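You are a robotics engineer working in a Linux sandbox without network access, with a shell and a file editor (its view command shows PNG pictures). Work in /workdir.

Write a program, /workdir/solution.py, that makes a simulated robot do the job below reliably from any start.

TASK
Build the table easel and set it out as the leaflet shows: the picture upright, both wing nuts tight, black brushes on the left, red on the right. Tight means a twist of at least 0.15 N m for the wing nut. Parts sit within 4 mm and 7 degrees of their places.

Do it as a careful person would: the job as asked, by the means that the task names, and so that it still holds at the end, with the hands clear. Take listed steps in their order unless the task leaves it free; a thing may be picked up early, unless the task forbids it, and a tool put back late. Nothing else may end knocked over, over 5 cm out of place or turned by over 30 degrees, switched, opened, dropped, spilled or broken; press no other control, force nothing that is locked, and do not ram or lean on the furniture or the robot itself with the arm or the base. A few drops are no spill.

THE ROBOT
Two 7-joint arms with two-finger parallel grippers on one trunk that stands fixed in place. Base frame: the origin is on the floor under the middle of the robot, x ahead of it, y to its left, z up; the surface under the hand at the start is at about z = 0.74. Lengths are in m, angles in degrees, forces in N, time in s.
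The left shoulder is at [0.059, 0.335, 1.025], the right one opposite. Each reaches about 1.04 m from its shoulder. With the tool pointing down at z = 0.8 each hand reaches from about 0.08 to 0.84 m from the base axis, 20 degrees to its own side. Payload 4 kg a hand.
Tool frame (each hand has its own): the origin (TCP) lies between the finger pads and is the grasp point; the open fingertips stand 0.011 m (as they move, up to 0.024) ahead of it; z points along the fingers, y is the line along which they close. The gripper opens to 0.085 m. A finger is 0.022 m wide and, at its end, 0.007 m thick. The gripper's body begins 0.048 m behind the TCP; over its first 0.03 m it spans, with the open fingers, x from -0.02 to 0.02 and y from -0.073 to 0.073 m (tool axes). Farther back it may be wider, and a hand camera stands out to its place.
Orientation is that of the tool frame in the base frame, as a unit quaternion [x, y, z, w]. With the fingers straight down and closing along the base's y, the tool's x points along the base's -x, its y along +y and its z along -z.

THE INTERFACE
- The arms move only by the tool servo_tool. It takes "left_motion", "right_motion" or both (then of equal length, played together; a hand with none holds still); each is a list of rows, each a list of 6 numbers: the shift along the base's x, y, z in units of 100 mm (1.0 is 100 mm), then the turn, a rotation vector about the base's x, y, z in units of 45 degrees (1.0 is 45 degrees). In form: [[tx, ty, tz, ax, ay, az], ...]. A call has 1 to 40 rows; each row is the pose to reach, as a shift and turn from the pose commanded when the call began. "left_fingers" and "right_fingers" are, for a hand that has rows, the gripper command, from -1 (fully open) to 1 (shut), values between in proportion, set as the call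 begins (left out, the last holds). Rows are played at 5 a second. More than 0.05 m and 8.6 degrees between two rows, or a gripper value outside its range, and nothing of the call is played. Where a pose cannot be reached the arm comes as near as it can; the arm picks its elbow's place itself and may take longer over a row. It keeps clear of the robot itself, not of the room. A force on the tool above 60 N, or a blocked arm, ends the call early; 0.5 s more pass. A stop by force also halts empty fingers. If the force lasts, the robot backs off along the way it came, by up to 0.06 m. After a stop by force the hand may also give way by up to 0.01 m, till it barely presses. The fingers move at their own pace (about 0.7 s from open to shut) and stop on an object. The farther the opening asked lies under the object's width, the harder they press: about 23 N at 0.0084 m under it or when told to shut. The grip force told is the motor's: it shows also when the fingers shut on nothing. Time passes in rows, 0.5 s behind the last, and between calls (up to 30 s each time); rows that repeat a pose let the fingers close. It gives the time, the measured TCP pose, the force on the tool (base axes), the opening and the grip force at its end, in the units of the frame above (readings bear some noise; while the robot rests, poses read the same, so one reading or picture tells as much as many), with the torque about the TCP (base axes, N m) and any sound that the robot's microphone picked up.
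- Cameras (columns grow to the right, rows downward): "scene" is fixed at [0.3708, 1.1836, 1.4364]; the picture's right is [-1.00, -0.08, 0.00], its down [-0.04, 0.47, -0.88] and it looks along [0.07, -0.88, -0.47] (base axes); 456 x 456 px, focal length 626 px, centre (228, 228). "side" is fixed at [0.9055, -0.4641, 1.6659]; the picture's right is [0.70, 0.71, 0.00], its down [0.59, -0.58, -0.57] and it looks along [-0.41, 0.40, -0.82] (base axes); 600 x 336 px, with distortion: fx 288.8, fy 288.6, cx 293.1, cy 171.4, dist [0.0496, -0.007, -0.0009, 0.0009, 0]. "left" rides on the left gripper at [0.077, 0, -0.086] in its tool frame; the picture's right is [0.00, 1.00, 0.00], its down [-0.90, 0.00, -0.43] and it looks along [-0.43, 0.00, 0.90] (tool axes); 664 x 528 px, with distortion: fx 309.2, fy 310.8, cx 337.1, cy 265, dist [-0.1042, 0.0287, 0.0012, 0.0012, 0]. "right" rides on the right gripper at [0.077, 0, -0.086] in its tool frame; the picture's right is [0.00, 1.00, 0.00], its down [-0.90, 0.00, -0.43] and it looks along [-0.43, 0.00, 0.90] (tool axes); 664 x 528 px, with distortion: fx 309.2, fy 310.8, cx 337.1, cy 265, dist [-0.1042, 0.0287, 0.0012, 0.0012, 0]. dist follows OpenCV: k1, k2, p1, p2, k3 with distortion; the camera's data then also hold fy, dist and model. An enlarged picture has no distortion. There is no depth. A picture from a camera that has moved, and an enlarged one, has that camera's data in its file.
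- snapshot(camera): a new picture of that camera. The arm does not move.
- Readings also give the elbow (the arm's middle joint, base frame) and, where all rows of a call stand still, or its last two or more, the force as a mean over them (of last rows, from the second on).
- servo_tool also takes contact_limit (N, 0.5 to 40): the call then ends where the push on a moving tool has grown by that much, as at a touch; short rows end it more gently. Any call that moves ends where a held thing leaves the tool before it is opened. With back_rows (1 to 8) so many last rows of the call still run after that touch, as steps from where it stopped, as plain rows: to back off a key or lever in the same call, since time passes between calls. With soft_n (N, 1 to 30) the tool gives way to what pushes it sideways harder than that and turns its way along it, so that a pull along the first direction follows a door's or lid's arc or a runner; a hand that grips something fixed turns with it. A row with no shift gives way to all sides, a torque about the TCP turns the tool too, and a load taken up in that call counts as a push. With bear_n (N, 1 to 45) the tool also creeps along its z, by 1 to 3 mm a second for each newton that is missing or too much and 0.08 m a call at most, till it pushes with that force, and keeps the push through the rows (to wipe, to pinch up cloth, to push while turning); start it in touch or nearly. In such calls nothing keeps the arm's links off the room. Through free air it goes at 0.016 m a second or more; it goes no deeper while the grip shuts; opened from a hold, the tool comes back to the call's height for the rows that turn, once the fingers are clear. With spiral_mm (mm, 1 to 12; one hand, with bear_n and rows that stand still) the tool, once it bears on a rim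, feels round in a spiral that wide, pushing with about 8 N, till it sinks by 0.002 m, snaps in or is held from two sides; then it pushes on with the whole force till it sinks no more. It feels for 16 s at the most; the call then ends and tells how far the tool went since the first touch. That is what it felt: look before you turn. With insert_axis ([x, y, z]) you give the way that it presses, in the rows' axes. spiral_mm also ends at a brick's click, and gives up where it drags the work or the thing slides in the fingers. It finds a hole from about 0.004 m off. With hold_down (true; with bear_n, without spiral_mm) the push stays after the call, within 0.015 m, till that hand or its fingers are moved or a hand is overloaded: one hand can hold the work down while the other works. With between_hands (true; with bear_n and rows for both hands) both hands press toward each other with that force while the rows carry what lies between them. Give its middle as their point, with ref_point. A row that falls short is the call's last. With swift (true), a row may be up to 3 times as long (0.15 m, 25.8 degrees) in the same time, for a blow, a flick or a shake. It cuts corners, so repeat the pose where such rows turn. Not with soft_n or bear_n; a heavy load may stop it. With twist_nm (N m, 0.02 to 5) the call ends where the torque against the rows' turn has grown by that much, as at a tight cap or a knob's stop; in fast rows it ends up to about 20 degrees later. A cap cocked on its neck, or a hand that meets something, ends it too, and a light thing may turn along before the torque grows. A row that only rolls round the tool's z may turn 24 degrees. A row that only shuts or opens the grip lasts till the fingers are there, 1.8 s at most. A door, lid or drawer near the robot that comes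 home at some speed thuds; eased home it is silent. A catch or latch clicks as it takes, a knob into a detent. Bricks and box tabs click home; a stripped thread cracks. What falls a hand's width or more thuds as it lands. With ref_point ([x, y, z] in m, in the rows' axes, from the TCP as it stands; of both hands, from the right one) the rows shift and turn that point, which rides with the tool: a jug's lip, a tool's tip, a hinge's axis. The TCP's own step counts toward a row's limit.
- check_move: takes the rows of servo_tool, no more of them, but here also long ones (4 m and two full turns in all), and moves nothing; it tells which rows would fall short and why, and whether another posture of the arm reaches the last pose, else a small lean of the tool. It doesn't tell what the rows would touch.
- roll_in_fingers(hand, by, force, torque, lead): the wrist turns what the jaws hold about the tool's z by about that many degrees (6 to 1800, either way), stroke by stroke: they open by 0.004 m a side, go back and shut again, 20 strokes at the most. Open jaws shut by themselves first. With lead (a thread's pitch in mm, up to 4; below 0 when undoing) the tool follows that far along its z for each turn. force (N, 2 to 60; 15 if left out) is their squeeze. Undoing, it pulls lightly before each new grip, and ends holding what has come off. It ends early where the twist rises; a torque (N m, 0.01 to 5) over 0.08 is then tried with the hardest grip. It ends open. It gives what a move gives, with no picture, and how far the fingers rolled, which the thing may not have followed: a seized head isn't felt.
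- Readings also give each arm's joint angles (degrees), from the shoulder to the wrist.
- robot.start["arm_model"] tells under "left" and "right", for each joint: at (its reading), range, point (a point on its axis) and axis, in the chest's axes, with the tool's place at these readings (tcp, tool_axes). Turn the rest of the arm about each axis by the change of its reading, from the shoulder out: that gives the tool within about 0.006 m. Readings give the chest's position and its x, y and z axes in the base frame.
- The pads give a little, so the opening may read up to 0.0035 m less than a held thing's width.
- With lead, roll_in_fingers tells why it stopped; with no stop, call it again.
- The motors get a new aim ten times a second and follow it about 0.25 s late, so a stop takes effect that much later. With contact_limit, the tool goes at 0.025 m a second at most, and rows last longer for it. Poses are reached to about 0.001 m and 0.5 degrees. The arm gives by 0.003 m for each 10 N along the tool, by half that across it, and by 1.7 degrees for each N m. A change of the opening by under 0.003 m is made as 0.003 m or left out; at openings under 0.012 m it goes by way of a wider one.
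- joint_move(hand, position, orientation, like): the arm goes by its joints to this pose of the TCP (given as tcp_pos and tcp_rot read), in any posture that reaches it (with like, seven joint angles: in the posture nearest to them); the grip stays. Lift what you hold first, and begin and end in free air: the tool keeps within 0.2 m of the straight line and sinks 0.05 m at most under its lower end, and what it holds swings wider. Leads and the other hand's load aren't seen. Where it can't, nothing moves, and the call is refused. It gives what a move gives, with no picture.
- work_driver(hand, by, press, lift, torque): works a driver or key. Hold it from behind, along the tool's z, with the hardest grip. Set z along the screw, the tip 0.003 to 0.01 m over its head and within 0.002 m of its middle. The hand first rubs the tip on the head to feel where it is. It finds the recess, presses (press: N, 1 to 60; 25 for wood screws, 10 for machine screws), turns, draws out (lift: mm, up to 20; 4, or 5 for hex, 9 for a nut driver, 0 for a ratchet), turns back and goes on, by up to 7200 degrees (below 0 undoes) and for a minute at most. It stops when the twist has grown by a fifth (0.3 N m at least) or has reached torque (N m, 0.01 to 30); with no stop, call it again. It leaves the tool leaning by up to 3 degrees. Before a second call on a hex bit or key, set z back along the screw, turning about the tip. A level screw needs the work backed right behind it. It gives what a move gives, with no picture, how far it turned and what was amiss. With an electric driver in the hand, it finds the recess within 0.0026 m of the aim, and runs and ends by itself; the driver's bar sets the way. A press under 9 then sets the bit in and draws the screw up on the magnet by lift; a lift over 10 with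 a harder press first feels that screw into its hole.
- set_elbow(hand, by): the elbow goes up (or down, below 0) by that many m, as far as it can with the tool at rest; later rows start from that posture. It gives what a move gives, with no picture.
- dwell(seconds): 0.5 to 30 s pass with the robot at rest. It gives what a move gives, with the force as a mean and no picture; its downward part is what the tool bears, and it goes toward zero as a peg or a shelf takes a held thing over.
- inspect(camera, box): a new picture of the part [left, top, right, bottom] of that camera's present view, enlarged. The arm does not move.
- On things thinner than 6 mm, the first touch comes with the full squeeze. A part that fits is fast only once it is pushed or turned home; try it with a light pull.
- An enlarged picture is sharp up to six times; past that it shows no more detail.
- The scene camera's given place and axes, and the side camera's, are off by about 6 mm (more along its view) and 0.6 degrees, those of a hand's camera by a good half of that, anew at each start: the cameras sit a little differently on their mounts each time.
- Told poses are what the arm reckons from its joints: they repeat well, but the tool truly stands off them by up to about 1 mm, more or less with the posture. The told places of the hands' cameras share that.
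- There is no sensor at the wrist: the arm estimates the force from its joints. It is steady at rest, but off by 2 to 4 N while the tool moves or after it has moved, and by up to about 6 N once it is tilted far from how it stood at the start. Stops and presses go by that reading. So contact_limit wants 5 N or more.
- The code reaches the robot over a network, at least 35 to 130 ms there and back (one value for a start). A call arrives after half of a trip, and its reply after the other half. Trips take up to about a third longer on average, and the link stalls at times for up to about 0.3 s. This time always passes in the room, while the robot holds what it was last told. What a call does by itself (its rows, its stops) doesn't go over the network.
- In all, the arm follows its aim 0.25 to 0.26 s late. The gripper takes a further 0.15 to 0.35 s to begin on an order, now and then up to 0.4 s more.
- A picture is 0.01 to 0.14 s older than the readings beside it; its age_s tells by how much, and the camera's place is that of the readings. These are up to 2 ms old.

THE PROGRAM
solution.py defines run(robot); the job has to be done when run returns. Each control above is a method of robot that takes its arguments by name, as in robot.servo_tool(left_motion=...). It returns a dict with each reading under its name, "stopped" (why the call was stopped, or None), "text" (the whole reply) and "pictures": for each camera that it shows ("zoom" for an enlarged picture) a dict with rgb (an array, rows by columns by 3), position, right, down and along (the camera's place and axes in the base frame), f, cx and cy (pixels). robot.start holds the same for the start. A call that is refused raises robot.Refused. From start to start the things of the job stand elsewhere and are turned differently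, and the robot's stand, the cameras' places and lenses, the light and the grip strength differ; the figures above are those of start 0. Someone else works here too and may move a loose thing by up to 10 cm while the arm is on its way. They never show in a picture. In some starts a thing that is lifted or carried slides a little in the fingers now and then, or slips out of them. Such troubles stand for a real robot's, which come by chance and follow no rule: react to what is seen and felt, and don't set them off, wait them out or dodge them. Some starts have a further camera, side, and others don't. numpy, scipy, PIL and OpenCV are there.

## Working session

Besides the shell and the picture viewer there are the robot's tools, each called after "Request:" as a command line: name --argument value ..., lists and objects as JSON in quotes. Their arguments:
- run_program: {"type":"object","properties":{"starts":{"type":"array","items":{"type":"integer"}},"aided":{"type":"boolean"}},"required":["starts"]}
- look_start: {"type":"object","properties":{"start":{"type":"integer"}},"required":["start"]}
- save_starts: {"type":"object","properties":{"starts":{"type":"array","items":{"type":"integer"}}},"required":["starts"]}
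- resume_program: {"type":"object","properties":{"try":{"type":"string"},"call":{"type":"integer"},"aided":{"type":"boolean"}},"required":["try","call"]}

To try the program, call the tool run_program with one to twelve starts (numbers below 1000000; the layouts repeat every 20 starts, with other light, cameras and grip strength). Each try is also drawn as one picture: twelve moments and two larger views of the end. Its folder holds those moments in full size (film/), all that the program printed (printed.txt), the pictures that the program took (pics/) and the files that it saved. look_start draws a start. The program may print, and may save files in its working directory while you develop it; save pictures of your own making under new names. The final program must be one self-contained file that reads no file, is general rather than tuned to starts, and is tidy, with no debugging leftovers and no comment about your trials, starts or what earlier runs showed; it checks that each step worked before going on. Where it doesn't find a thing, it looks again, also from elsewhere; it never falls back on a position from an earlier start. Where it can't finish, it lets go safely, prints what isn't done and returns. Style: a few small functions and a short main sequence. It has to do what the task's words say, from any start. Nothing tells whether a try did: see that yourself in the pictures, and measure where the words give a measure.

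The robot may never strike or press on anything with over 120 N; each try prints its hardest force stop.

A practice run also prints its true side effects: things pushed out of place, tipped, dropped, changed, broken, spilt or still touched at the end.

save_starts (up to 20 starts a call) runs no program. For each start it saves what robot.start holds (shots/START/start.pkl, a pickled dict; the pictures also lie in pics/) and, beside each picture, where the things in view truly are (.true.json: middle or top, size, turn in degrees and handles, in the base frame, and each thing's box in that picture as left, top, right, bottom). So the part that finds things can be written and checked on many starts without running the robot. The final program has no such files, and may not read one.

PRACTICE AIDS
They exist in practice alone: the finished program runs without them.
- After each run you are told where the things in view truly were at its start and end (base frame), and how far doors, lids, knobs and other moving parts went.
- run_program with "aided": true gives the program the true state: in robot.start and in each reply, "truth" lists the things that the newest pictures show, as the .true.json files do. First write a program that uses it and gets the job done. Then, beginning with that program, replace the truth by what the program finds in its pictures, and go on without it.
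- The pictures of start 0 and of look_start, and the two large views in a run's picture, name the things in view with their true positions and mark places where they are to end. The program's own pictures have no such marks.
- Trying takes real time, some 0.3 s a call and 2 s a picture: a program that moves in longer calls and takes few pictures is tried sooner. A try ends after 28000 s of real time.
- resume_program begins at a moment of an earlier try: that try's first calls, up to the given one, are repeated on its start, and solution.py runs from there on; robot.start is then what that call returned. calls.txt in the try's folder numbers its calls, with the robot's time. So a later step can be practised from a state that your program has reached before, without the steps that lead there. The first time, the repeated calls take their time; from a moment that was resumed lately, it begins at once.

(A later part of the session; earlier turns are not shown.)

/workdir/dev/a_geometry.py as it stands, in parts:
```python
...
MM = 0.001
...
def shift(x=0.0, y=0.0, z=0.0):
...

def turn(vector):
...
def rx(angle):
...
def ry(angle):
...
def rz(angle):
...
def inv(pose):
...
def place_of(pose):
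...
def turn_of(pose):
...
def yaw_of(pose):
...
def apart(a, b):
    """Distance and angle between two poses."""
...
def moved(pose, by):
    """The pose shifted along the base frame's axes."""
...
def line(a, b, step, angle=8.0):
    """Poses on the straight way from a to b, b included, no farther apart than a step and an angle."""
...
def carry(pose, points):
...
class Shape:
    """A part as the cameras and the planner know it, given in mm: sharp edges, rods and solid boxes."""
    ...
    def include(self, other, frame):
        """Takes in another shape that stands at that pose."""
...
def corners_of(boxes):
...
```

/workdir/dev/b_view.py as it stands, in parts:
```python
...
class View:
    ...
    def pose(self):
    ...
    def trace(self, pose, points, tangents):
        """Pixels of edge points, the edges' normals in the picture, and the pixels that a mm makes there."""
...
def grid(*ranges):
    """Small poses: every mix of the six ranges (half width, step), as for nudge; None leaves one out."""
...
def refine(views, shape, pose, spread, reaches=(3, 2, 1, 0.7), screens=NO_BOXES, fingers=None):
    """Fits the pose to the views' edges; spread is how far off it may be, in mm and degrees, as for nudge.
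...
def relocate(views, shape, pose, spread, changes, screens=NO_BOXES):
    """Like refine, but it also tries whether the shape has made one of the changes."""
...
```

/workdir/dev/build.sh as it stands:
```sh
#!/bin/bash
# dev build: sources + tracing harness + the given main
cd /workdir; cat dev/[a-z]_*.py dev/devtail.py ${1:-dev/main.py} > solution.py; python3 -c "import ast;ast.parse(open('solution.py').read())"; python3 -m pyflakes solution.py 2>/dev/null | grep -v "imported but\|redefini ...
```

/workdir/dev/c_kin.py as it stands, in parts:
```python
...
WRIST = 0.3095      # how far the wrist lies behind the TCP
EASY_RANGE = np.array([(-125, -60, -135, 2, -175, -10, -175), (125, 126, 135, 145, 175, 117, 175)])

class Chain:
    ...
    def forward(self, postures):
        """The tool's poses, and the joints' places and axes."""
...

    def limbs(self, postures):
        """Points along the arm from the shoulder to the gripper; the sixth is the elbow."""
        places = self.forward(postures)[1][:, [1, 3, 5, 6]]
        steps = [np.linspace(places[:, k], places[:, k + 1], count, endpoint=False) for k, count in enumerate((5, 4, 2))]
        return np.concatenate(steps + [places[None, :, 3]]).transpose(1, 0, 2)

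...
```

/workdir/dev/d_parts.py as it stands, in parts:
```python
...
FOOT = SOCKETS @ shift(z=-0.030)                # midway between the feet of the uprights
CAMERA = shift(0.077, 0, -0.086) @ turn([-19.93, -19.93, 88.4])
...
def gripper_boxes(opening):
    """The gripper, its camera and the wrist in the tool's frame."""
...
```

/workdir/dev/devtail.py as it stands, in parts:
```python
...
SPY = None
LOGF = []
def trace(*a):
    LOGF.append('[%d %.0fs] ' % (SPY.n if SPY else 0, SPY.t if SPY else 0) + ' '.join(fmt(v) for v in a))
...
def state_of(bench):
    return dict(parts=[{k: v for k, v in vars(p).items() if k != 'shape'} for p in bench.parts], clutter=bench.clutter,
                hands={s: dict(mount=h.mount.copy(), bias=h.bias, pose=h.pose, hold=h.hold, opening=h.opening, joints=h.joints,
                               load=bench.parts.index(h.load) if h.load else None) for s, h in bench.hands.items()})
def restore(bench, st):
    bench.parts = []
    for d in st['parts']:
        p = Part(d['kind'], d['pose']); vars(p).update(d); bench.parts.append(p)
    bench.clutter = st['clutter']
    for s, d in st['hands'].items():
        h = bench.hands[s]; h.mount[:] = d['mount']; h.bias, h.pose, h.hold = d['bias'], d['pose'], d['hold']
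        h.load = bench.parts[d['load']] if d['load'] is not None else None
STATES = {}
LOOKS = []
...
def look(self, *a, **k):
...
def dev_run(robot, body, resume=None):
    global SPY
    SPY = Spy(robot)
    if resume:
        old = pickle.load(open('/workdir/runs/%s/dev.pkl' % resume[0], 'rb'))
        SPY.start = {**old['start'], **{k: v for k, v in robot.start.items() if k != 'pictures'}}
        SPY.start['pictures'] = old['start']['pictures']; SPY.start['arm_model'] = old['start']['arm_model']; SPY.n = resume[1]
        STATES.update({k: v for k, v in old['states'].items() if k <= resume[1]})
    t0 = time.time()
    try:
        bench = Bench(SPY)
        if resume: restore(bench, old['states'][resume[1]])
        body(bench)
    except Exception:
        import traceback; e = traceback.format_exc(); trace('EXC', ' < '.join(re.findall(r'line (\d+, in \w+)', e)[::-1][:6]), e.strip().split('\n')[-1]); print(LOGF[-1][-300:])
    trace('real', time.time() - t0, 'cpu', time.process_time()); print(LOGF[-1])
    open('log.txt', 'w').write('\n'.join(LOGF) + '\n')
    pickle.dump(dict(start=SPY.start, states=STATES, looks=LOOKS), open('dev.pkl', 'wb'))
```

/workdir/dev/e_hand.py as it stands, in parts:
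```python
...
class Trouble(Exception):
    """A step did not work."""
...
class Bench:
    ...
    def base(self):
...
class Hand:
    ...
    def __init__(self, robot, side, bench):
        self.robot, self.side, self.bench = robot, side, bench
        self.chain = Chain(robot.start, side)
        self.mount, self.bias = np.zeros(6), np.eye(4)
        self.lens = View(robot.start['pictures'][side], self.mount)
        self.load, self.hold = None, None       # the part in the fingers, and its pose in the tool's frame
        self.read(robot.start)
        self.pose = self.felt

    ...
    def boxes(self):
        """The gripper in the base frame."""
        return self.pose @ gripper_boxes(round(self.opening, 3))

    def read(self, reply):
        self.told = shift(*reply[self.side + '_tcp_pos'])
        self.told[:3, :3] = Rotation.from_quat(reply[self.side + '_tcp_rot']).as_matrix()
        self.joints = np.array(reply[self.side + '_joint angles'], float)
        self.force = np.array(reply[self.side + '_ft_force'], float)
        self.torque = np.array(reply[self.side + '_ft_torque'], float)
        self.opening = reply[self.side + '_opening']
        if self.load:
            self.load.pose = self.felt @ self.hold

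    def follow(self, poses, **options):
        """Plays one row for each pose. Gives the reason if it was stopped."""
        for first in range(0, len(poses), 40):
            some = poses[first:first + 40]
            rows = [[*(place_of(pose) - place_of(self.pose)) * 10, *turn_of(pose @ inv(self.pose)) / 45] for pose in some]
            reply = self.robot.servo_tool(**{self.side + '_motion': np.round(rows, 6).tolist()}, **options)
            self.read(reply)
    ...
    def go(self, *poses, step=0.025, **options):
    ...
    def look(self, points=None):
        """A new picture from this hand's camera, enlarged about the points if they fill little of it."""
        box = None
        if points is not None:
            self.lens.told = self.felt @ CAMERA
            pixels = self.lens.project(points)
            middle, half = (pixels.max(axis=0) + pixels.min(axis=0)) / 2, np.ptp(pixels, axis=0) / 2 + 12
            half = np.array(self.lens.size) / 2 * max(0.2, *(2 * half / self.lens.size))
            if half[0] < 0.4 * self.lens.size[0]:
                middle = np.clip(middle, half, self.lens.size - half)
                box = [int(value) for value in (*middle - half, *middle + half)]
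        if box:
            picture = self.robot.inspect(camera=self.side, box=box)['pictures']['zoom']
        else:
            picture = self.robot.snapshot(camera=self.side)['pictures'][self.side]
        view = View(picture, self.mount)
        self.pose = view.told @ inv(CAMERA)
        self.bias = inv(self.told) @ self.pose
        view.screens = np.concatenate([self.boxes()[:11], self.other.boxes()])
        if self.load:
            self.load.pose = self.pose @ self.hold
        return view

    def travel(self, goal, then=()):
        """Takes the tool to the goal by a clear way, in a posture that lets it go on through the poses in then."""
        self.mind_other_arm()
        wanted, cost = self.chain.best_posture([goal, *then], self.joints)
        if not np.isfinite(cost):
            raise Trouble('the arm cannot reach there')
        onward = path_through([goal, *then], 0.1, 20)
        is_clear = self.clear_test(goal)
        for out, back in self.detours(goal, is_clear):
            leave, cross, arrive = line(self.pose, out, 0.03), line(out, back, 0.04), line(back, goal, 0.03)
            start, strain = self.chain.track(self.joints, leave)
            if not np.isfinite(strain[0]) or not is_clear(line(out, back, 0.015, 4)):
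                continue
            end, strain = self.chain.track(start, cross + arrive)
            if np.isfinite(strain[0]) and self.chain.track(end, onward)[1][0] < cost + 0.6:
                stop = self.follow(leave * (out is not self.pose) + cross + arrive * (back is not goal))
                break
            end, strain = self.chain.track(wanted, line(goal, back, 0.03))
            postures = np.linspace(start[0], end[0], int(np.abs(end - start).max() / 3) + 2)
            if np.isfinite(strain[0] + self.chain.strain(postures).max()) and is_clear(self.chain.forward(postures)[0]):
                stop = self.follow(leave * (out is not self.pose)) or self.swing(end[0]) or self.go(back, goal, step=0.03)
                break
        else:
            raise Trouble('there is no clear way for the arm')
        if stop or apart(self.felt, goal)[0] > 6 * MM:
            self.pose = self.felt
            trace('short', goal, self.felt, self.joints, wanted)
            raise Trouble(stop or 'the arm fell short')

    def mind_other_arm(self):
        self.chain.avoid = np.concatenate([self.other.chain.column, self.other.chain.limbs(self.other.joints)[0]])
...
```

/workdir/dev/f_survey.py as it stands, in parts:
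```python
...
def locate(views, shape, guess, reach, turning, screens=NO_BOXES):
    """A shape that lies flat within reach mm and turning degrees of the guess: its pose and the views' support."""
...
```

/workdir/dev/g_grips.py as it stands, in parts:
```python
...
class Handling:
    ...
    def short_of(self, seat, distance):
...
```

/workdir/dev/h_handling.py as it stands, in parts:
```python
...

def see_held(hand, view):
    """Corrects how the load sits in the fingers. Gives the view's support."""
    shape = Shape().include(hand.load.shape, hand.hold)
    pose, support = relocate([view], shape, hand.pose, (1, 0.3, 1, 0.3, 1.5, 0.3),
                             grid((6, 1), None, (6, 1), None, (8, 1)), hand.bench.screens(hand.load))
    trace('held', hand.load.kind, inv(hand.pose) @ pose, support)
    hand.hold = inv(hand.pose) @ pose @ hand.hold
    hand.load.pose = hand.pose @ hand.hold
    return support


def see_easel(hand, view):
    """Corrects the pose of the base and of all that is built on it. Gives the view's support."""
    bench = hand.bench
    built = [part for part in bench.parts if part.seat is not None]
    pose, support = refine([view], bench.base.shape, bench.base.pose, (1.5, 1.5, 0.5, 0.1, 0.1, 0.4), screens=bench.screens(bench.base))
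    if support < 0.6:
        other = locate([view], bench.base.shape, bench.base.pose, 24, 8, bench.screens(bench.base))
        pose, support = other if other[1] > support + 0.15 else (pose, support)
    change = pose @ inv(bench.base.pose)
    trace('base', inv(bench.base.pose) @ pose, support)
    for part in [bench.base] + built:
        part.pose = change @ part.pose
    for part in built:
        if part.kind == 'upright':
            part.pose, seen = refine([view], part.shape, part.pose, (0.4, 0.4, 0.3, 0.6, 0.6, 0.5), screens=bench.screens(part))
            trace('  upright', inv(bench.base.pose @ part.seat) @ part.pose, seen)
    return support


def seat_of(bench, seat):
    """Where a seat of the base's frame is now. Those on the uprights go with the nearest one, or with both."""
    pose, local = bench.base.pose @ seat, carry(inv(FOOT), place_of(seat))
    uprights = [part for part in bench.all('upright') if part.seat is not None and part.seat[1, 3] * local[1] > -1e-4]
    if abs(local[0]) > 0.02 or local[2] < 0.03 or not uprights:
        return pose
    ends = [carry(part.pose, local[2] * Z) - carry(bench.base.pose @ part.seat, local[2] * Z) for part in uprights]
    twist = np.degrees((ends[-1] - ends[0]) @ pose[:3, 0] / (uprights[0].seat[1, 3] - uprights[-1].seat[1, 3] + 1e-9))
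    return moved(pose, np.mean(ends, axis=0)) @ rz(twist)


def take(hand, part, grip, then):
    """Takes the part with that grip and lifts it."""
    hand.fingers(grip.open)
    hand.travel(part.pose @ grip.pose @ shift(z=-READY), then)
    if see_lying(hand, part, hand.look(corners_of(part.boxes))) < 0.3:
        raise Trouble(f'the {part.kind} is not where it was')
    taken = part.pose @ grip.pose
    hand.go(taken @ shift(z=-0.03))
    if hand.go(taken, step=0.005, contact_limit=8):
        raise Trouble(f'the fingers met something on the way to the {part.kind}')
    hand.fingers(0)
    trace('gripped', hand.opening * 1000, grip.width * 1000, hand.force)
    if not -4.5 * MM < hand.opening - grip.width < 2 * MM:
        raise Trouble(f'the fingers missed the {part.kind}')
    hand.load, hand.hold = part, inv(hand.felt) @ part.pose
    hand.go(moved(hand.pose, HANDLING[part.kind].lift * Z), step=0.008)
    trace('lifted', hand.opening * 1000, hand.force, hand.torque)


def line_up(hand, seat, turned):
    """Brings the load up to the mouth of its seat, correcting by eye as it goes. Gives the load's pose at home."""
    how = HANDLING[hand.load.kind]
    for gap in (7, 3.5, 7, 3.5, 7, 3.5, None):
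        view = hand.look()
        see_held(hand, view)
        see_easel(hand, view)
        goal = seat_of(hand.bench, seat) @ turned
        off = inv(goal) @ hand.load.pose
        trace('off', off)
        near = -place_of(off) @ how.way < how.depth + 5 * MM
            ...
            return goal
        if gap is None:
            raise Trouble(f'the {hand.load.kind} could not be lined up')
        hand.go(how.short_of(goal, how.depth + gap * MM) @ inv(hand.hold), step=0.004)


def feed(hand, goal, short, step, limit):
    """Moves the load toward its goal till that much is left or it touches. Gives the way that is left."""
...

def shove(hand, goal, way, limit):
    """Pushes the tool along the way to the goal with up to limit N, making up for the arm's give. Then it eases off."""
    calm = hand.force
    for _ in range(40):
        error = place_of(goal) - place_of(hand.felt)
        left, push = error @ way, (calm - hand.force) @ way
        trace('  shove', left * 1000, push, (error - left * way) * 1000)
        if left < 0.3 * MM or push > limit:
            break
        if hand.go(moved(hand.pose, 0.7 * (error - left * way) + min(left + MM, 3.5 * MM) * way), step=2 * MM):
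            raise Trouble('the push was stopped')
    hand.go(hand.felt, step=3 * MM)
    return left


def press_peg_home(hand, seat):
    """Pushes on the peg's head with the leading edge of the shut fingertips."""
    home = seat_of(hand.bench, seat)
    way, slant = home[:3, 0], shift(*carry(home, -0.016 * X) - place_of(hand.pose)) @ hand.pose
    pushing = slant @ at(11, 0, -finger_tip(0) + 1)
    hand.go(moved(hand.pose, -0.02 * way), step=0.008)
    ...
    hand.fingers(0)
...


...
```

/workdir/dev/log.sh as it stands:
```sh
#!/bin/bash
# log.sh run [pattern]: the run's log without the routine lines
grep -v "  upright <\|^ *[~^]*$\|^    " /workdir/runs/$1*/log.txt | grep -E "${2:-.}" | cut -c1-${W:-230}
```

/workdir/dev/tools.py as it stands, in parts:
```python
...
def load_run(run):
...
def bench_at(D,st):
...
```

View /tmp/a.png

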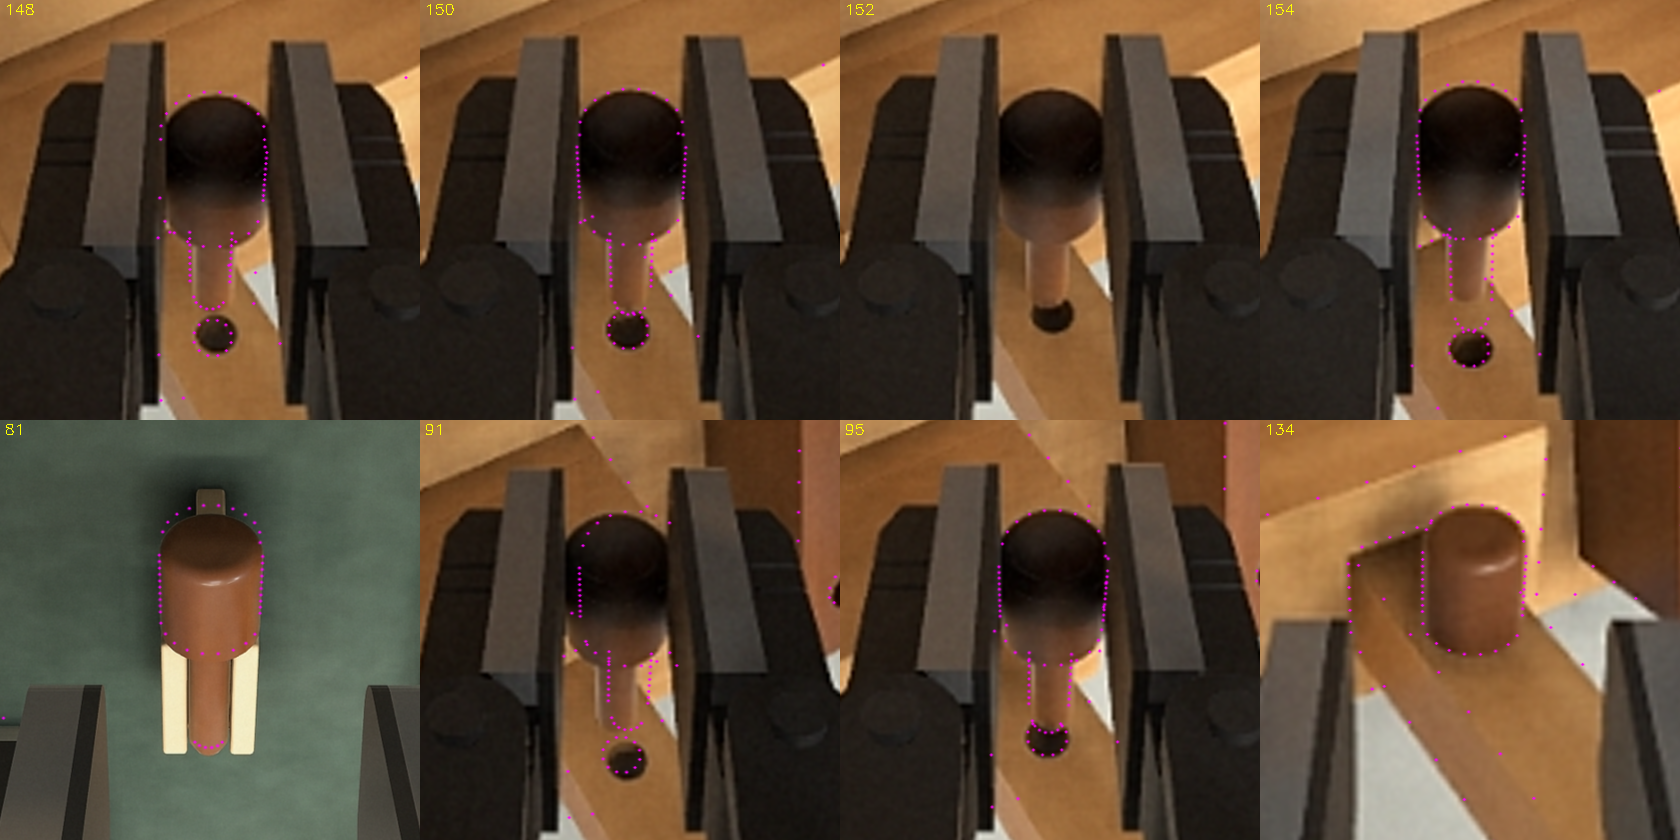

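```bash
cd /workdir; cat > dev/m1.py <<'EOF'
def body(bench):
    R=bench.hands['right']; R.go(moved(R.pose,(-0.02,0,0.03))); R.look(); P=R.pose.copy()
    def run_(name,offs,**o):
        out=[]
        for d in offs:
            R.go(moved(P,np.array(d)*MM),**o); out.append('%s>%s'%(np.array(d),(place_of(R.felt)-place_of(P))*1000-d))
        trace(name,' '.join(out))
    run_('same',[(0,0,0)]*4)
    run_('y',[(0,y,0) for y in (.4,.8,1.2,1.6,2,1.6,1.2,.8,.4,0)])
    run_('z',[(0,0,z) for z in (-1,-2,-3,-4,-3,-2,-1,0)])
    run_('big',[(0,10,0),(0,0,0),(0,-10,0),(0,0,0),(0,0,20),(0,0,0),(0,0,20),(0,0,0)])
    run_('slow',[(0,10,0),(0,0,0),(0,-10,0),(0,0,0),(0,0,20),(0,0,0),(0,0,20),(0,0,0)],step=0.002)
    out=[]
    for k in range(4):
        R.go(moved(P,(0,0,0.02))); R.follow([P]*6); out.append(str((place_of(R.felt)-place_of(P))*1000))
    trace('rest',*out)
def run(robot): dev_run(robot, body, ('009_start0',77))
EOF
dev/build.sh dev/m1.py
```

```text
(no output)
```

Request:
resume_program --try "009_start0" --call 77

```text
start 0: the program ran to its end; ended at 187 s after 48 calls; force stops 0; side effects: none; picture: runs/015_start0/film.png
truly, at the start (base frame, m): easel base middle [0.531, 0.049, 0.77], turned -86.0 degrees; easel upright middle [0.656, 0.425, 0.859], turned -89.0 degrees; ledge peg middle [0.484, -0.165, 0.761], turned -90.0 degrees; steel washer middle [0.48, -0.265, 0.756], turned -90.0 degrees; blue water pot middle [0.358, -0.309, 0.761], turned 43.0 degrees; easel upright middle [0.657, 0.305, 0.859], turned -89.0 degrees; ledge peg middle [0.484, -0.215, 0.761], turned -90.0 degrees; steel washer middle [0.48, -0.315, 0.756], turned -90.0 degrees; blue water pot middle [0.731, -0.359, 0.761], turned 106.0 degrees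; easel ledge middle [0.549, 0.364, 0.757], turned -89.0 degrees; painted landscape block middle [0.604, 0.364, 0.798], turned -89.0 degrees; easel clamp bar middle [0.484, 0.363, 0.758], turned -89.0 degrees; easel head rail middle [0.421, 0.362, 0.758], turned -89.0 degrees; four well china palette middle [0.541, -0.24, 0.754], turned -90.0 degrees; black mop paintbrush middle [0.658, -0.165, 0.83], turned -90.0 degrees; black mop paintbrush middle [0.658, -0.265, 0.83], turned -90.0 degrees
truly, at the end (base frame, m): easel base middle [0.531, 0.049, 0.77], turned -86.0 degrees; easel upright middle [0.601, 0.114, 0.875], turned -86.0 degrees; ledge peg middle [0.484, -0.165, 0.761], turned -90.0 degrees; steel washer middle [0.48, -0.265, 0.756], turned -90.0 degrees; blue water pot middle [0.358, -0.309, 0.761], turned 43.0 degrees; easel upright middle [0.61, -0.006, 0.875], turned -86.0 degrees; ledge peg middle [0.484, -0.215, 0.761], turned -90.0 degrees; steel washer middle [0.48, -0.315, 0.756], turned -90.0 degrees; blue water pot middle [0.731, -0.359, 0.761], turned 106.0 degrees; easel ledge middle [0.549, 0.364, 0.757], turned -89.0 degrees; painted landscape block middle [0.604, 0.364, 0.798], turned -89.0 degrees; easel clamp bar middle [0.484, 0.363, 0.758], turned -89.0 degrees; easel head rail middle [0.421, 0.362, 0.758], turned -89.0 degrees; four well china palette middle [0.541, -0.24, 0.754], turned -90.0 degrees; black mop paintbrush middle [0.658, -0.165, 0.83], turned -90.0 degrees; black mop paintbrush middle [0.658, -0.265, 0.83], turned -90.0 degrees
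[125 187s] real 28.1 cpu 0.627
```

```bash
cd /workdir; W=900 dev/log.sh 015 | sed 's/  */ /g'
```

```text
[83 140s] same [0 0 0]>[ 0.3 -1.1 -0.3] [0 0 0]>[ 0.3 -1. -0.3] [0 0 0]>[ 0.3 -1. -0.3] [0 0 0]>[ 0.3 -1. -0.3]
[93 148s] y [0. 0.4 0. ]>[ 0.3 -1.4 -0.3] [0. 0.8 0. ]>[ 0.2 -0.6 -0.5] [0. 1.2 0. ]>[ 0.2 -1.1 -0.4] [0. 1.6 0. ]>[ 0.2 -0.4 -0.3] [0 2 0]>[ 0.1 -0.9 -0.2] [0. 1.6 0. ]>[ 0.1 -0.5 -0.3] [0. 1.2 0. ]>[ 0.3 -1.2 -0.2] [0. 0.8 0. ]>[ 0.3 -0.7 -0.3] [0. 0.4 0. ]>[ 0.3 -0.3 -0.2] [0 0 0]>[ 0.5 -1. -0.3]
[101 154s] z [ 0 0 -1]>[ 0.3 -0.8 -0.2] [ 0 0 -2]>[ 0.4 -0.8 -0.4] [ 0 0 -3]>[ 0.4 -0.9 -0.5] [ 0 0 -4]>[ 0.5 -1. -0.5] [ 0 0 -3]>[ 0.6 -0.9 -0.5] [ 0 0 -2]>[ 0.2 -0.8 -0.4] [ 0 0 -1]>[ 0.4 -0.7 -0.1] [0 0 0]>[ 0.5 -0.9 -0.1]
[109 160s] big [ 0 10 0]>[ 0.5 -0.5 -0.6] [0 0 0]>[ 0.5 -1.2 -0.7] [ 0 -10 0]>[-0.1 -1.1 -0.4] [0 0 0]>[ 0.4 -1. -0. ] [ 0 0 20]>[-0.3 -0.3 0.5] [0 0 0]>[ 0.1 -0.1 -0.3] [ 0 0 20]>[-0.1 -0.3 0.1] [0 0 0]>[ 0.2 -0.5 0.1]
[117 177s] slow [ 0 10 0]>[ 0.1 -0.6 -0.4] [0 0 0]>[ 0.8 -0.8 -0.1] [ 0 -10 0]>[ 0.6 -1.1 -0.4] [0 0 0]>[ 0.7 -0.7 -0.1] [ 0 0 20]>[ 0. -0.5 -0.4] [0 0 0]>[ 0.4 -0.6 -0.4] [ 0 0 20]>[ 0.4 -0.6 -0.5] [0 0 0]>[ 0.5 -0.5 -0.5]
[125 187s] rest [ 0.7 -0.7 -0.6] [ 0.4 -0.5 -0.3] [ 0.3 -0.6 -0. ] [ 0. -0.6 -0. ]
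[125 187s] real 28.1 cpu 0.627
```

```bash
cd /workdir; cat > /tmp/f.py <<'EOF'
exec(open('/workdir/dev/tools.py').read())
D=load_run('012'); st=D['states'][86]; b=bench_at(D,st); R=b.hands['right']; G=b.base.pose@FOOT@rx(30)
def J(h,q):
    T,P,A=h.chain.forward(q); return np.c_[np.cross(A[0],T[0,:3,3]-P[0]),A[0]].T,T[0]
Jm,T=J(R,R.joints); print(R.joints)
F=G[:3,:3]@np.array([-18,-2.3,1.5]); Rg=G[:3,:3]
for j in range(7):
    d=Jm[:,j]*(Jm[:3,j]@F); print(j,d[:3]@Rg*1000/500,np.degrees(d[3:]@Rg)/500)
print('want (-13.8,.8,-5) (-.6,1.6,-.1)')
D=load_run('014'); 
l=[l for l in D['looks'] if l['n']==91][0]; b=bench_at(D,l['state']); L=b.hands['left']; Jm,T=J(L,L.joints); F=np.array([-8.9,8.5,35.8]); print(L.joints)
for j in range(7):
    d=Jm[:,j]*(Jm[:3,j]@F); print(j,d[:3]*1000/500)
EOF
python3 /tmp/f.py
```

```text
[ 10.2  51.3 -39.4  87.6  15.7  29.4 132.3]
0 [-4.41  4.36 -3.52] [-0.13  0.32  0.55]
1 [-0.2  -0.78 -1.25] [-0.02  0.13 -0.08]
2 [-2.92  4.52 -0.31] [0.33 0.24 0.32]
3 [-7.25 -5.1  -4.44] [-0.53  0.78 -0.02]
4 [-0.36  0.34 -0.1 ] [ 0.1   0.07 -0.14]
5 [-1.65 -1.87 -0.43] [-0.33  0.31 -0.09]
6 [-0.  0. -0.] [ 0. -0. -0.]
want (-13.8,.8,-5) (-.6,1.6,-.1)
[ -5.7  40.9 -26.3 113.3   6.7  24.3 -24. ]
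0 [0.64 1.54 0.  ]
1 [5.65 0.56 9.02]
2 [-0.55 -2.11  0.66]
3 [ 0.1  -0.02  0.03]
4 [-0.04 -0.11  0.03]
5 [-1.34  0.47 -0.15]
6 [-0.  0. -0.]
```

```bash
cd /workdir; python3 - <<'EOF'
p='dev/e_hand.py'; s=open(p).read()
s=s.replace('''        self.pose = view.told @ inv(CAMERA)
        self.bias = inv(self.told) @ self.pose
''','''        self.bias = inv(self.told) @ view.told @ inv(CAMERA)
        self.settle()
''')
s=s.replace('''            self.load.pose = self.pose @ self.hold
        return view
''','''            self.load.pose = self.felt @ self.hold
        return view

    def settle(self):
        """With the tool in free air, brings the pose that it is meant to have nearer to the one that it has."""
        distance, angle = apart(self.pose, self.felt)
        self.pose = self.felt if distance > 2 * MM or angle > 0.8 else line(self.pose, self.felt, distance / 3.5 + 1e-9)[0]
''')
s=s.replace("return self.pose @ gripper_boxes(round(self.opening, 3))","return self.felt @ gripper_boxes(round(self.opening, 3))")
s=s.replace('''            raise Trouble(stop or 'the arm fell short')
''','''            raise Trouble(stop or 'the arm fell short')
        self.settle()
''')
open(p,'w').write(s)
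p='dev/c_kin.py'; s=open(p).read()
s=s.replace('''    def limbs(self, postures):''','''    def give(self, posture, force):
        """How far a force on the tool pushes it aside, as the joints yield."""
        pose, places, axes = (values[0] for values in self.forward(posture))
        levers = np.cross(axes, place_of(pose) - places)
        return (levers @ force / JOINT_STIFFNESS) @ levers

    def limbs(self, postures):''')
s=s.replace("EASY_RANGE =","JOINT_STIFFNESS = np.array([900, 600, 600, 600, 500, 500, 500])     # N m a radian\nEASY_RANGE =",1)
open(p,'w').write(s)
p='dev/h_handling.py'; s=open(p).read()
a=s.index('def shove('); b=s.index('def press_peg_home')
s=s[:a]+'''def shove(hand, goal, way, limit):
    """Pushes the tool along the way to the goal with up to limit N, making up for the arm's give. Then it eases off."""
    calm, trim = hand.force, np.zeros(3)
    give = hand.chain.give(hand.joints, way)
    for _ in range(40):
        error = place_of(goal) - place_of(hand.felt)
        left, push = error @ way, (calm - hand.force) @ way
        trace('  shove', left * 1000, push, (error - left * way) * 1000, calm - hand.force - push * way)
        STIFF.append((hand.joints, hand.force - calm, hand.pose, hand.felt))
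        if left < 0.3 * MM or push > limit:
            break
        trim += 0.3 * (error - left * way)
        ahead = (place_of(hand.pose) - place_of(goal)) @ way + min(left + 1.5 * MM, 3 * MM)
        if hand.go(moved(goal, ahead * way + trim + (give - (give @ way) * way) * (push + 2) * (push > 1.5)), step=2 * MM):
            raise Trouble('the push was stopped')
    hand.go(hand.felt, step=3 * MM)
    return left


'''+s[b:]
a=s.index('def see_held('); b=s.index('def seat_of')
s=s[:a]+'''def see_held(hand, view):
    """Corrects how the load sits in the fingers: near how it was taken, unless it has clearly slid."""
    shape, screens = Shape().include(hand.load.shape, hand.taken), hand.bench.screens(hand.load)
    pose, support = refine([view], shape, hand.felt, (0.7, 0.3, 0.7, 0.3, 0.6, 0.3), (2, 1, 0.7), screens)
    slid, better = (pose, support) if support > 0.85 else relocate(
        [view], shape, pose, (2, 0.3, 2, 0.3, 3, 0.3), grid((6, 1), None, (6, 1), None, (8, 1)), screens)
    trace('held', hand.load.kind, inv(hand.felt) @ pose, support, *((inv(hand.felt) @ slid, better) if better > support + 0.04 else ()))
    hand.hold = inv(hand.felt) @ pose @ hand.taken
    if better > support + 0.12:
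        hand.hold = hand.taken = inv(hand.felt) @ slid @ hand.taken
    hand.load.pose = hand.felt @ hand.hold
    return max(support, better)


def see_easel(hand, view):
    """Corrects the pose of the base and of all that is built on it. Gives the view's support."""
    bench, base = hand.bench, hand.bench.base
    built = [base] + [part for part in bench.parts if part.seat is not None]
    whole, screens = Shape(), bench.screens(*built)
    for part in built:
        whole.include(part.shape, inv(base.pose) @ part.pose)
    pose, support = refine([view], whole, base.pose, (1.5, 1.5, 0.5, 0.1, 0.1, 0.4), screens=screens)
    if support < 0.55 and view.focal[0] < 1.1 * hand.lens.focal[0]:
        other = locate([view], whole, base.pose, 24, 8, screens)
        pose, support = other if other[1] > support + 0.15 else (pose, support)
    change = pose @ inv(base.pose)
    trace('base', inv(base.pose) @ pose, support)
    for part in built:
        part.pose = change @ part.pose
        if part.kind == 'upright':
            socket = base.pose @ part.seat
            top = carry(inv(socket) @ part.pose, 0.2 * Z)
            guess = socket @ turn(np.degrees(np.cross(Z, top / 0.2))) @ rz(yaw_of(inv(socket) @ part.pose))
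            part.pose, seen = refine([view], part.shape, guess, (0.4, 0.4, 0.3, 0.5, 0.5, 0.5), screens=bench.screens(part))
            trace('  upright', inv(socket) @ part.pose, seen)
    return support


'''+s[b:]
s=s.replace('''    hand.load, hand.hold = part, inv(hand.felt) @ part.pose
''','''    off = inv(hand.felt) @ taken
    hand.load, hand.hold = part, shift(*place_of(off) * (1, 0, 1)) @ ry(turn_of(off)[1]) @ inv(grip.pose)
    hand.taken = hand.hold
''')
s=s.replace('''    for gap in (7, 3.5, 7, 3.5, 7, 3.5, None):
        view = hand.look()
''','''    view = hand.look()
    for gap in (7, 3.5, 7, 3.5, 7, 3.5, None):
''')
s=s.replace('''        hand.go(how.short_of(goal, how.depth + gap * MM) @ inv(hand.hold), step=0.004)
''','''        hand.go(how.short_of(goal, how.depth + gap * MM) @ inv(hand.hold), step=0.004)
        corners = corners_of(hand.load.boxes)
        view = hand.look(np.concatenate([corners, corners + 0.02 * goal[:3, :3] @ how.way]))
''')
open(p,'w').write(s)
p='dev/devtail.py'; s=open(p).read()
s=s.replace("LOGF = []","LOGF = []\nSTIFF = []").replace("looks=LOOKS)","looks=LOOKS, stiff=STIFF)").replace("hold=h.hold, opening","hold=h.hold, taken=h.taken, opening").replace("        h.load = bench.parts[d['load']]","        h.taken = d.get('taken')\n        h.load = bench.parts[d['load']]")
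open(p,'w').write(s)
p='dev/e_hand.py'; s=open(p).read()
s=s.replace('''        self.load, self.hold = None, None       # the part in the fingers, and its pose in the tool's frame
''','''        self.load = None                        # the part in the fingers
        self.hold = self.taken = None           # its pose in the tool's frame: now, and as it was taken
''')
open(p,'w').write(s)
EOF
dev/build.sh
```

```text
(no output)
```

Request:
resume_program --try "009_start0" --call 77

```text
start 0: the program ran to its end; ended at 308 s after 135 calls; force stops 0; side effects: te block is still touched; te ledge is still touched; picture: runs/016_start0/film.png
truly, at the start (base frame, m): easel base middle [0.531, 0.049, 0.77], turned -86.0 degrees; easel upright middle [0.656, 0.425, 0.859], turned -89.0 degrees; ledge peg middle [0.484, -0.165, 0.761], turned -90.0 degrees; steel washer middle [0.48, -0.265, 0.756], turned -90.0 degrees; blue water pot middle [0.358, -0.309, 0.761], turned 43.0 degrees; easel upright middle [0.657, 0.305, 0.859], turned -89.0 degrees; ledge peg middle [0.484, -0.215, 0.761], turned -90.0 degrees; steel washer middle [0.48, -0.315, 0.756], turned -90.0 degrees; blue water pot middle [0.731, -0.359, 0.761], turned 106.0 degrees; easel ledge middle [0.549, 0.364, 0.757], turned -89.0 degrees; painted landscape block middle [0.604, 0.364, 0.798], turned -89.0 degrees; easel clamp bar middle [0.484, 0.363, 0.758], turned -89.0 degrees; easel head rail middle [0.421, 0.362, 0.758], turned -89.0 degrees; four well china palette middle [0.541, -0.24, 0.754], turned -90.0 degrees; black mop paintbrush middle [0.658, -0.165, 0.83], turned -90.0 degrees; black mop paintbrush middle [0.658, -0.265, 0.83], turned -90.0 degrees
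truly, at the end (base frame, m): easel base middle [0.542, 0.034, 0.77], turned -90.0 degrees; easel upright middle [0.619, 0.093, 0.875], turned -90.0 degrees; ledge peg middle [0.6, 0.094, 0.816], turned -98.0 degrees; steel washer middle [0.48, -0.265, 0.756], turned -90.0 degrees; blue water pot middle [0.358, -0.309, 0.761], turned 43.0 degrees; easel upright middle [0.619, -0.027, 0.875], turned -90.0 degrees; ledge peg middle [0.601, -0.026, 0.816], turned -98.0 degrees; steel washer middle [0.48, -0.315, 0.756], turned -90.0 degrees; blue water pot middle [0.731, -0.359, 0.761], turned 106.0 degrees; easel ledge middle [0.63, 0.031, 0.966], turned -90.0 degrees; painted landscape block middle [0.59, 0.051, 0.936], turned -85.0 degrees; easel clamp bar middle [0.484, 0.363, 0.758], turned -89.0 degrees; easel head rail middle [0.42, 0.362, 0.758], turned -89.0 degrees; four well china palette middle [0.541, -0.24, 0.754], turned -90.0 degrees; black mop paintbrush middle [0.658, -0.165, 0.83], turned -90.0 degrees; black mop paintbrush middle [0.658, -0.265, 0.83], turned -90.0 degrees
[212 308s] EXC 796, in travel < 1304, in fit < 1399, in body < 1387, in dev_run <run_path>.Trouble: the arm fell short
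[212 308s] real 240 cpu 7.01
```

```bash
cd /workdir; dev/log.sh 016 | sed 's/  shove/ s/; s/  */ /g' | grep -v "base <\|gripped\|lifted"
```

```text
[77 135s] plan peg 2 right <-22.9 0.0 18.3|0.0 165.0 0.0> <0.0 0.0 0.0|30.0 0.0 0.0>
[81 144s] lying peg <1.2 -0.0 0.1|-0.0 0.3 0.0> 0.957
[86 153s] === checkpoint hover peg
[90 162s] hold 3.16 <-62.0 118.3 44.7|165.0 0.0 0.0> [-7.7 9.4 38. ] <1.1 1.1 1.1|0.2 0.2 0.1>
[91 162s] held peg <-0.1 -0.0 0.3|0.0 0.1 0.0> 0.754
[91 162s] off <-40.2 -0.6 0.0|0.1 -0.3 -0.5>
[93 163s] held peg <-0.0 -0.1 0.2|0.1 -0.2 0.1> 0.785 <-1.4 0.1 2.8|0.0 -1.3 0.2> 0.892
[93 163s] off <-33.4 -0.6 -0.1|-0.0 -0.3 -0.1>
[95 165s] held peg <-0.0 -0.0 0.2|0.1 -0.2 0.3> 0.785
[95 165s] off <-30.0 -0.2 -0.8|0.0 -0.1 -0.5>
[95 165s] s 16 0 [ 0.17 -0.33 0.72] [0. 0. 0.]
[96 166s] s 12.3 -0.0235 [-0.08 -0.26 -0.51] [0.12 0.2 0.7 ]
[97 167s] s 11.3 3.6 [-0.04 -0.19 -0.29] [-0.12 0.04 -0.6 ]
[98 168s] s 8.8 2.32 [-0.3 0.89 -1.17] [ 0.33 -0.87 1.35]
[99 169s] s 8.35 6.6 [-0.26 0.92 -0.96] [-0.16 1.02 -0.42]
[100 170s] s 6.61 7.21 [-0.16 0.55 -0.59] [0.25 0.17 1.3 ]
[101 171s] s 4.88 10.7 [-0.17 0.57 -0.63] [0.12 1.02 0.98]
[102 172s] s 2.95 11.4 [-0.18 0.51 -0.7 ] [0. 0.26 0.12]
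[103 173s] s -0.261 10.2 [-0.14 0.44 -0.52] [ 0.18 -0.35 0.79]
[108 178s] s 28.4 0 [-0.05 -0.26 -0.35] [0. 0. 0.]
[109 179s] s 25.5 1.23 [0.02 0.75 0.4 ] [-0.01 0.21 0.04]
[110 180s] s 22 1.24 [0. 0.01 0.01] [-0.02 0.61 0.14]
[111 181s] s 19.2 0.906 [ 0.04 -0.08 0.17] [0.21 0.53 1.28]
[112 182s] s 16.6 0.745 [-0.05 -0.2 -0.33] [-0.13 1.05 -0.26]
[113 183s] s 15.3 4.56 [ 0.28 -0.81 1.13] [0.04 0.47 0.39]
[114 184s] s 15.2 7.61 [-0.05 0.2 -0.2 ] [ 0.16 -0.06 0.78]
[115 185s] s 14.8 12.1 [-0.24 0.63 -0.97] [0.01 0.52 0.24]
[116 186s] s 13.5 12.5 [-0.46 1.31 -1.81] [-0.01 -0.31 -0.18]
[117 187s] s 10.6 13.8 [-0.43 0.73 -1.89] [ 0.22 -0.31 0.98]
[118 188s] s 7.28 13.1 [-0.42 1.07 -1.73] [-0.07 -0.05 -0.36]
[119 189s] s 4.44 12.9 [-0.15 0.68 -0.48] [0.05 0.45 0.41]
[120 190s] s 1.87 13.8 [-0.03 0.26 -0.07] [0.02 2.09 0.88]
[121 191s] s 1.59 18.4 [-0.06 -0.02 -0.33] [-0.4 3.75 -0.63]
[122 192s] s 1.43 21 [-0.2 0.19 -0.95] [-0.12 2.87 0.47]
[123 193s] s 1.25 25.4 [-0.22 0.1 -1.08] [-0.24 3.34 0.03]
[124 194s] s -0.403 26.9 [-0.41 0.12 -2. ] [-0.12 2.23 0.23]
[131 202s] seated peg <-0.2 -0.4 0.4|-0.0 0.7 -1.1> 0.975
[131 202s] === checkpoint done peg
[131 202s] plan peg 1.97 right <-22.9 0.0 18.3|0.0 165.0 0.0> <0.0 0.0 0.0|30.0 0.0 0.0>
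[135 209s] lying peg <1.1 0.1 0.1|-0.0 0.3 -0.1> 0.957
[140 218s] === checkpoint hover peg
[144 226s] hold 2.16 <-62.0 32.1 43.6|175.0 -0.0 -0.0> [-9.2 8.6 36.6] <0.9 0.4 0.0|0.5 0.2 -0.3>
[145 226s] held peg <-0.3 -0.0 -0.0|0.1 0.4 0.3> 0.738 <0.1 0.1 2.0|0.1 -3.7 0.5> 0.875
[145 226s] off <-37.4 -0.2 0.2|-0.1 -3.9 -0.9>
[147 227s] held peg <0.3 0.1 0.4|-0.1 -1.0 -0.5> 0.908
[147 227s] off <-33.6 0.8 0.1|0.2 -1.2 0.2>
[149 228s] held peg <0.1 0.1 0.3|-0.1 -0.5 -0.6> 0.877
[149 228s] off <-30.8 0.3 0.3|0.2 0.3 -0.2>
[149 228s] s 16.7 0 [-0.09 -0.08 -0.51] [0. 0. 0.]
[150 230s] s 12.7 -0.198 [ 0.1 -0.11 0.43] [-0.21 -0.38 -1.24]
[151 231s] s 11 1.82 [ 0.18 -0.25 0.8 ] [-0.28 0.53 -1.15]
[152 232s] s 10.4 6.88 [-0.01 0.09 0.01] [-0.32 0.37 -1.48]
[153 233s] s 9.86 9.92 [-0.45 1.04 -1.8 ] [-0.6 0.29 -2.9 ]
[154 234s] s 8.84 11.6 [-0.65 1.54 -2.6 ] [-0.68 0.23 -3.37]
[155 235s] s 1.83 7.2 [-0.8 2.19 -3.04] [-0.33 -0.26 -1.82]
[156 236s] s -0.333 10.4 [ 0.01 -0.02 0.05] [-0.68 0.14 -3.41]
[161 241s] s 28.3 0 [-0.02 0.81 0.29] [0. 0. 0.]
[162 242s] s 25.7 0.638 [ 0.19 -0.55 0.7 ] [-0.32 -0.26 -1.78]
[163 243s] s 22.7 1.26 [0.04 0.03 0.22] [-0.43 0.88 -1.76]
[164 244s] s 19.7 1.45 [-0.03 0.4 0.05] [-0.52 0.67 -2.32]
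[165 245s] s 19.4 5.2 [ 0.14 -0.27 0.59] [-0.58 1.12 -2.41]
[166 246s] s 18.9 10.4 [-0.04 -0.23 -0.3 ] [-0.33 -0.05 -1.72]
[167 247s] s 16.7 10.1 [-0.58 1.58 -2.23] [-0.27 -0.03 -1.37]
[168 248s] s 13.9 10.7 [-0.35 0.64 -1.46] [-0.25 -0.58 -1.55]
[169 249s] s 10.4 11.1 [-0.29 0.46 -1.24] [-0.33 0.38 -1.48]
[170 250s] s 7.47 11.6 [-0.17 0.73 -0.49] [-0.47 1.53 -1.67]
[171 251s] s 4.46 11.4 [-0.23 0.8 -0.77] [-0.36 -0.15 -1.91]
[172 252s] s 1.86 12.4 [-0.18 0.54 -0.67] [-0.78 0.56 -3.73]
[173 253s] s 1.57 17 [-0.1 -0.03 -0.52] [-1.16 2.03 -4.94]
[174 254s] s 1.32 20.4 [-0.15 -0.01 -0.77] [-0.75 1.72 -2.99]
[175 255s] s 0.534 24.3 [-0.28 0.06 -1.42] [-0.83 2.26 -3.15]
[176 256s] s -1.44 22.5 [-0.45 -0.16 -2.4 ] [-0.58 -0.07 -2.99]
[183 264s] seated peg <0.8 0.2 0.1|0.0 0.3 1.0> 0.821
[183 264s] === checkpoint done peg
[183 264s] plan ledge 2.85 left <-0.0 88.2 24.9|105.4 105.4 -36.3> <0.0 0.0 0.0|0.0 0.0 0.0>
[187 273s] lying ledge <0.5 0.2 0.1|0.0 0.2 0.1> 0.965
[192 283s] === checkpoint hover ledge
[193 283s] held ledge <-0.8 0.0 -0.2|-0.0 -0.1 -0.1> 0.972
[193 283s] off <0.5 -0.8 161.3|-0.5 -0.0 0.5>
[195 284s] held ledge <-0.7 -0.0 -0.2|-0.1 -0.1 -0.0> 0.924
[195 284s] off <0.1 1.6 154.3|-0.2 0.0 -0.1>
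[197 285s] held ledge <-0.7 -0.0 -0.2|-0.1 -0.1 -0.0> 0.923
[197 285s] off <-0.4 -0.4 151.9|-0.0 -0.0 -0.4>
[198 288s] feed 146 None [-0.24 1.2 1.79] [-0.17 -0.37 0.17] <-0.0 0.0 145.6|-0.1 -0.2 0.1>
[199 290s] * servo_tool stopped in row 5 (left hand): TOUCH
[199 290s] feed 146 stop [-0.55 1.66 -0.11] [-0.28 -0.33 0.17] <0.6 -0.1 146.1|-0.3 -0.3 0.1>
[200 292s] * servo_tool stopped in row 5 (left hand): TOUCH
[200 292s] feed 145 stop [-0.49 1.15 -0.1 ] [-0.14 -0.36 0.26] <-0.7 -0.2 145.3|0.2 -0.0 -0.1>
[204 295s] seated ledge <0.3 -1.1 0.1|-1.5 1.4 -0.0> 0.279
[204 295s] === checkpoint done ledge
[204 295s] plan picture 0.258 left <0.0 -0.0 109.3|127.3 127.3 -0.0> <-0.1 0.0 0.9|0.0 -9.0 0.0>
[207 299s] lying picture <0.3 0.3 0.2|0.3 0.0 0.1> 1
[212 308s] short <588.6 54.2 975.5|-121.3 -131.1 2.2> <589.1 51.8 991.7|121.9 132.4 -1.6> [ 23.3 43.5 -9.3 52.5 5.5 84.7 -125.2] [ 23.81 44.59 -7.43 53.09 4.15 84.21 -124.12]
[212 308s] EXC 796, in travel < 1304, in fit < 1399, in body < 1387, in dev_run <run_path>.Trouble: the arm fell short
[212 308s] real 240 cpu 7.01
```

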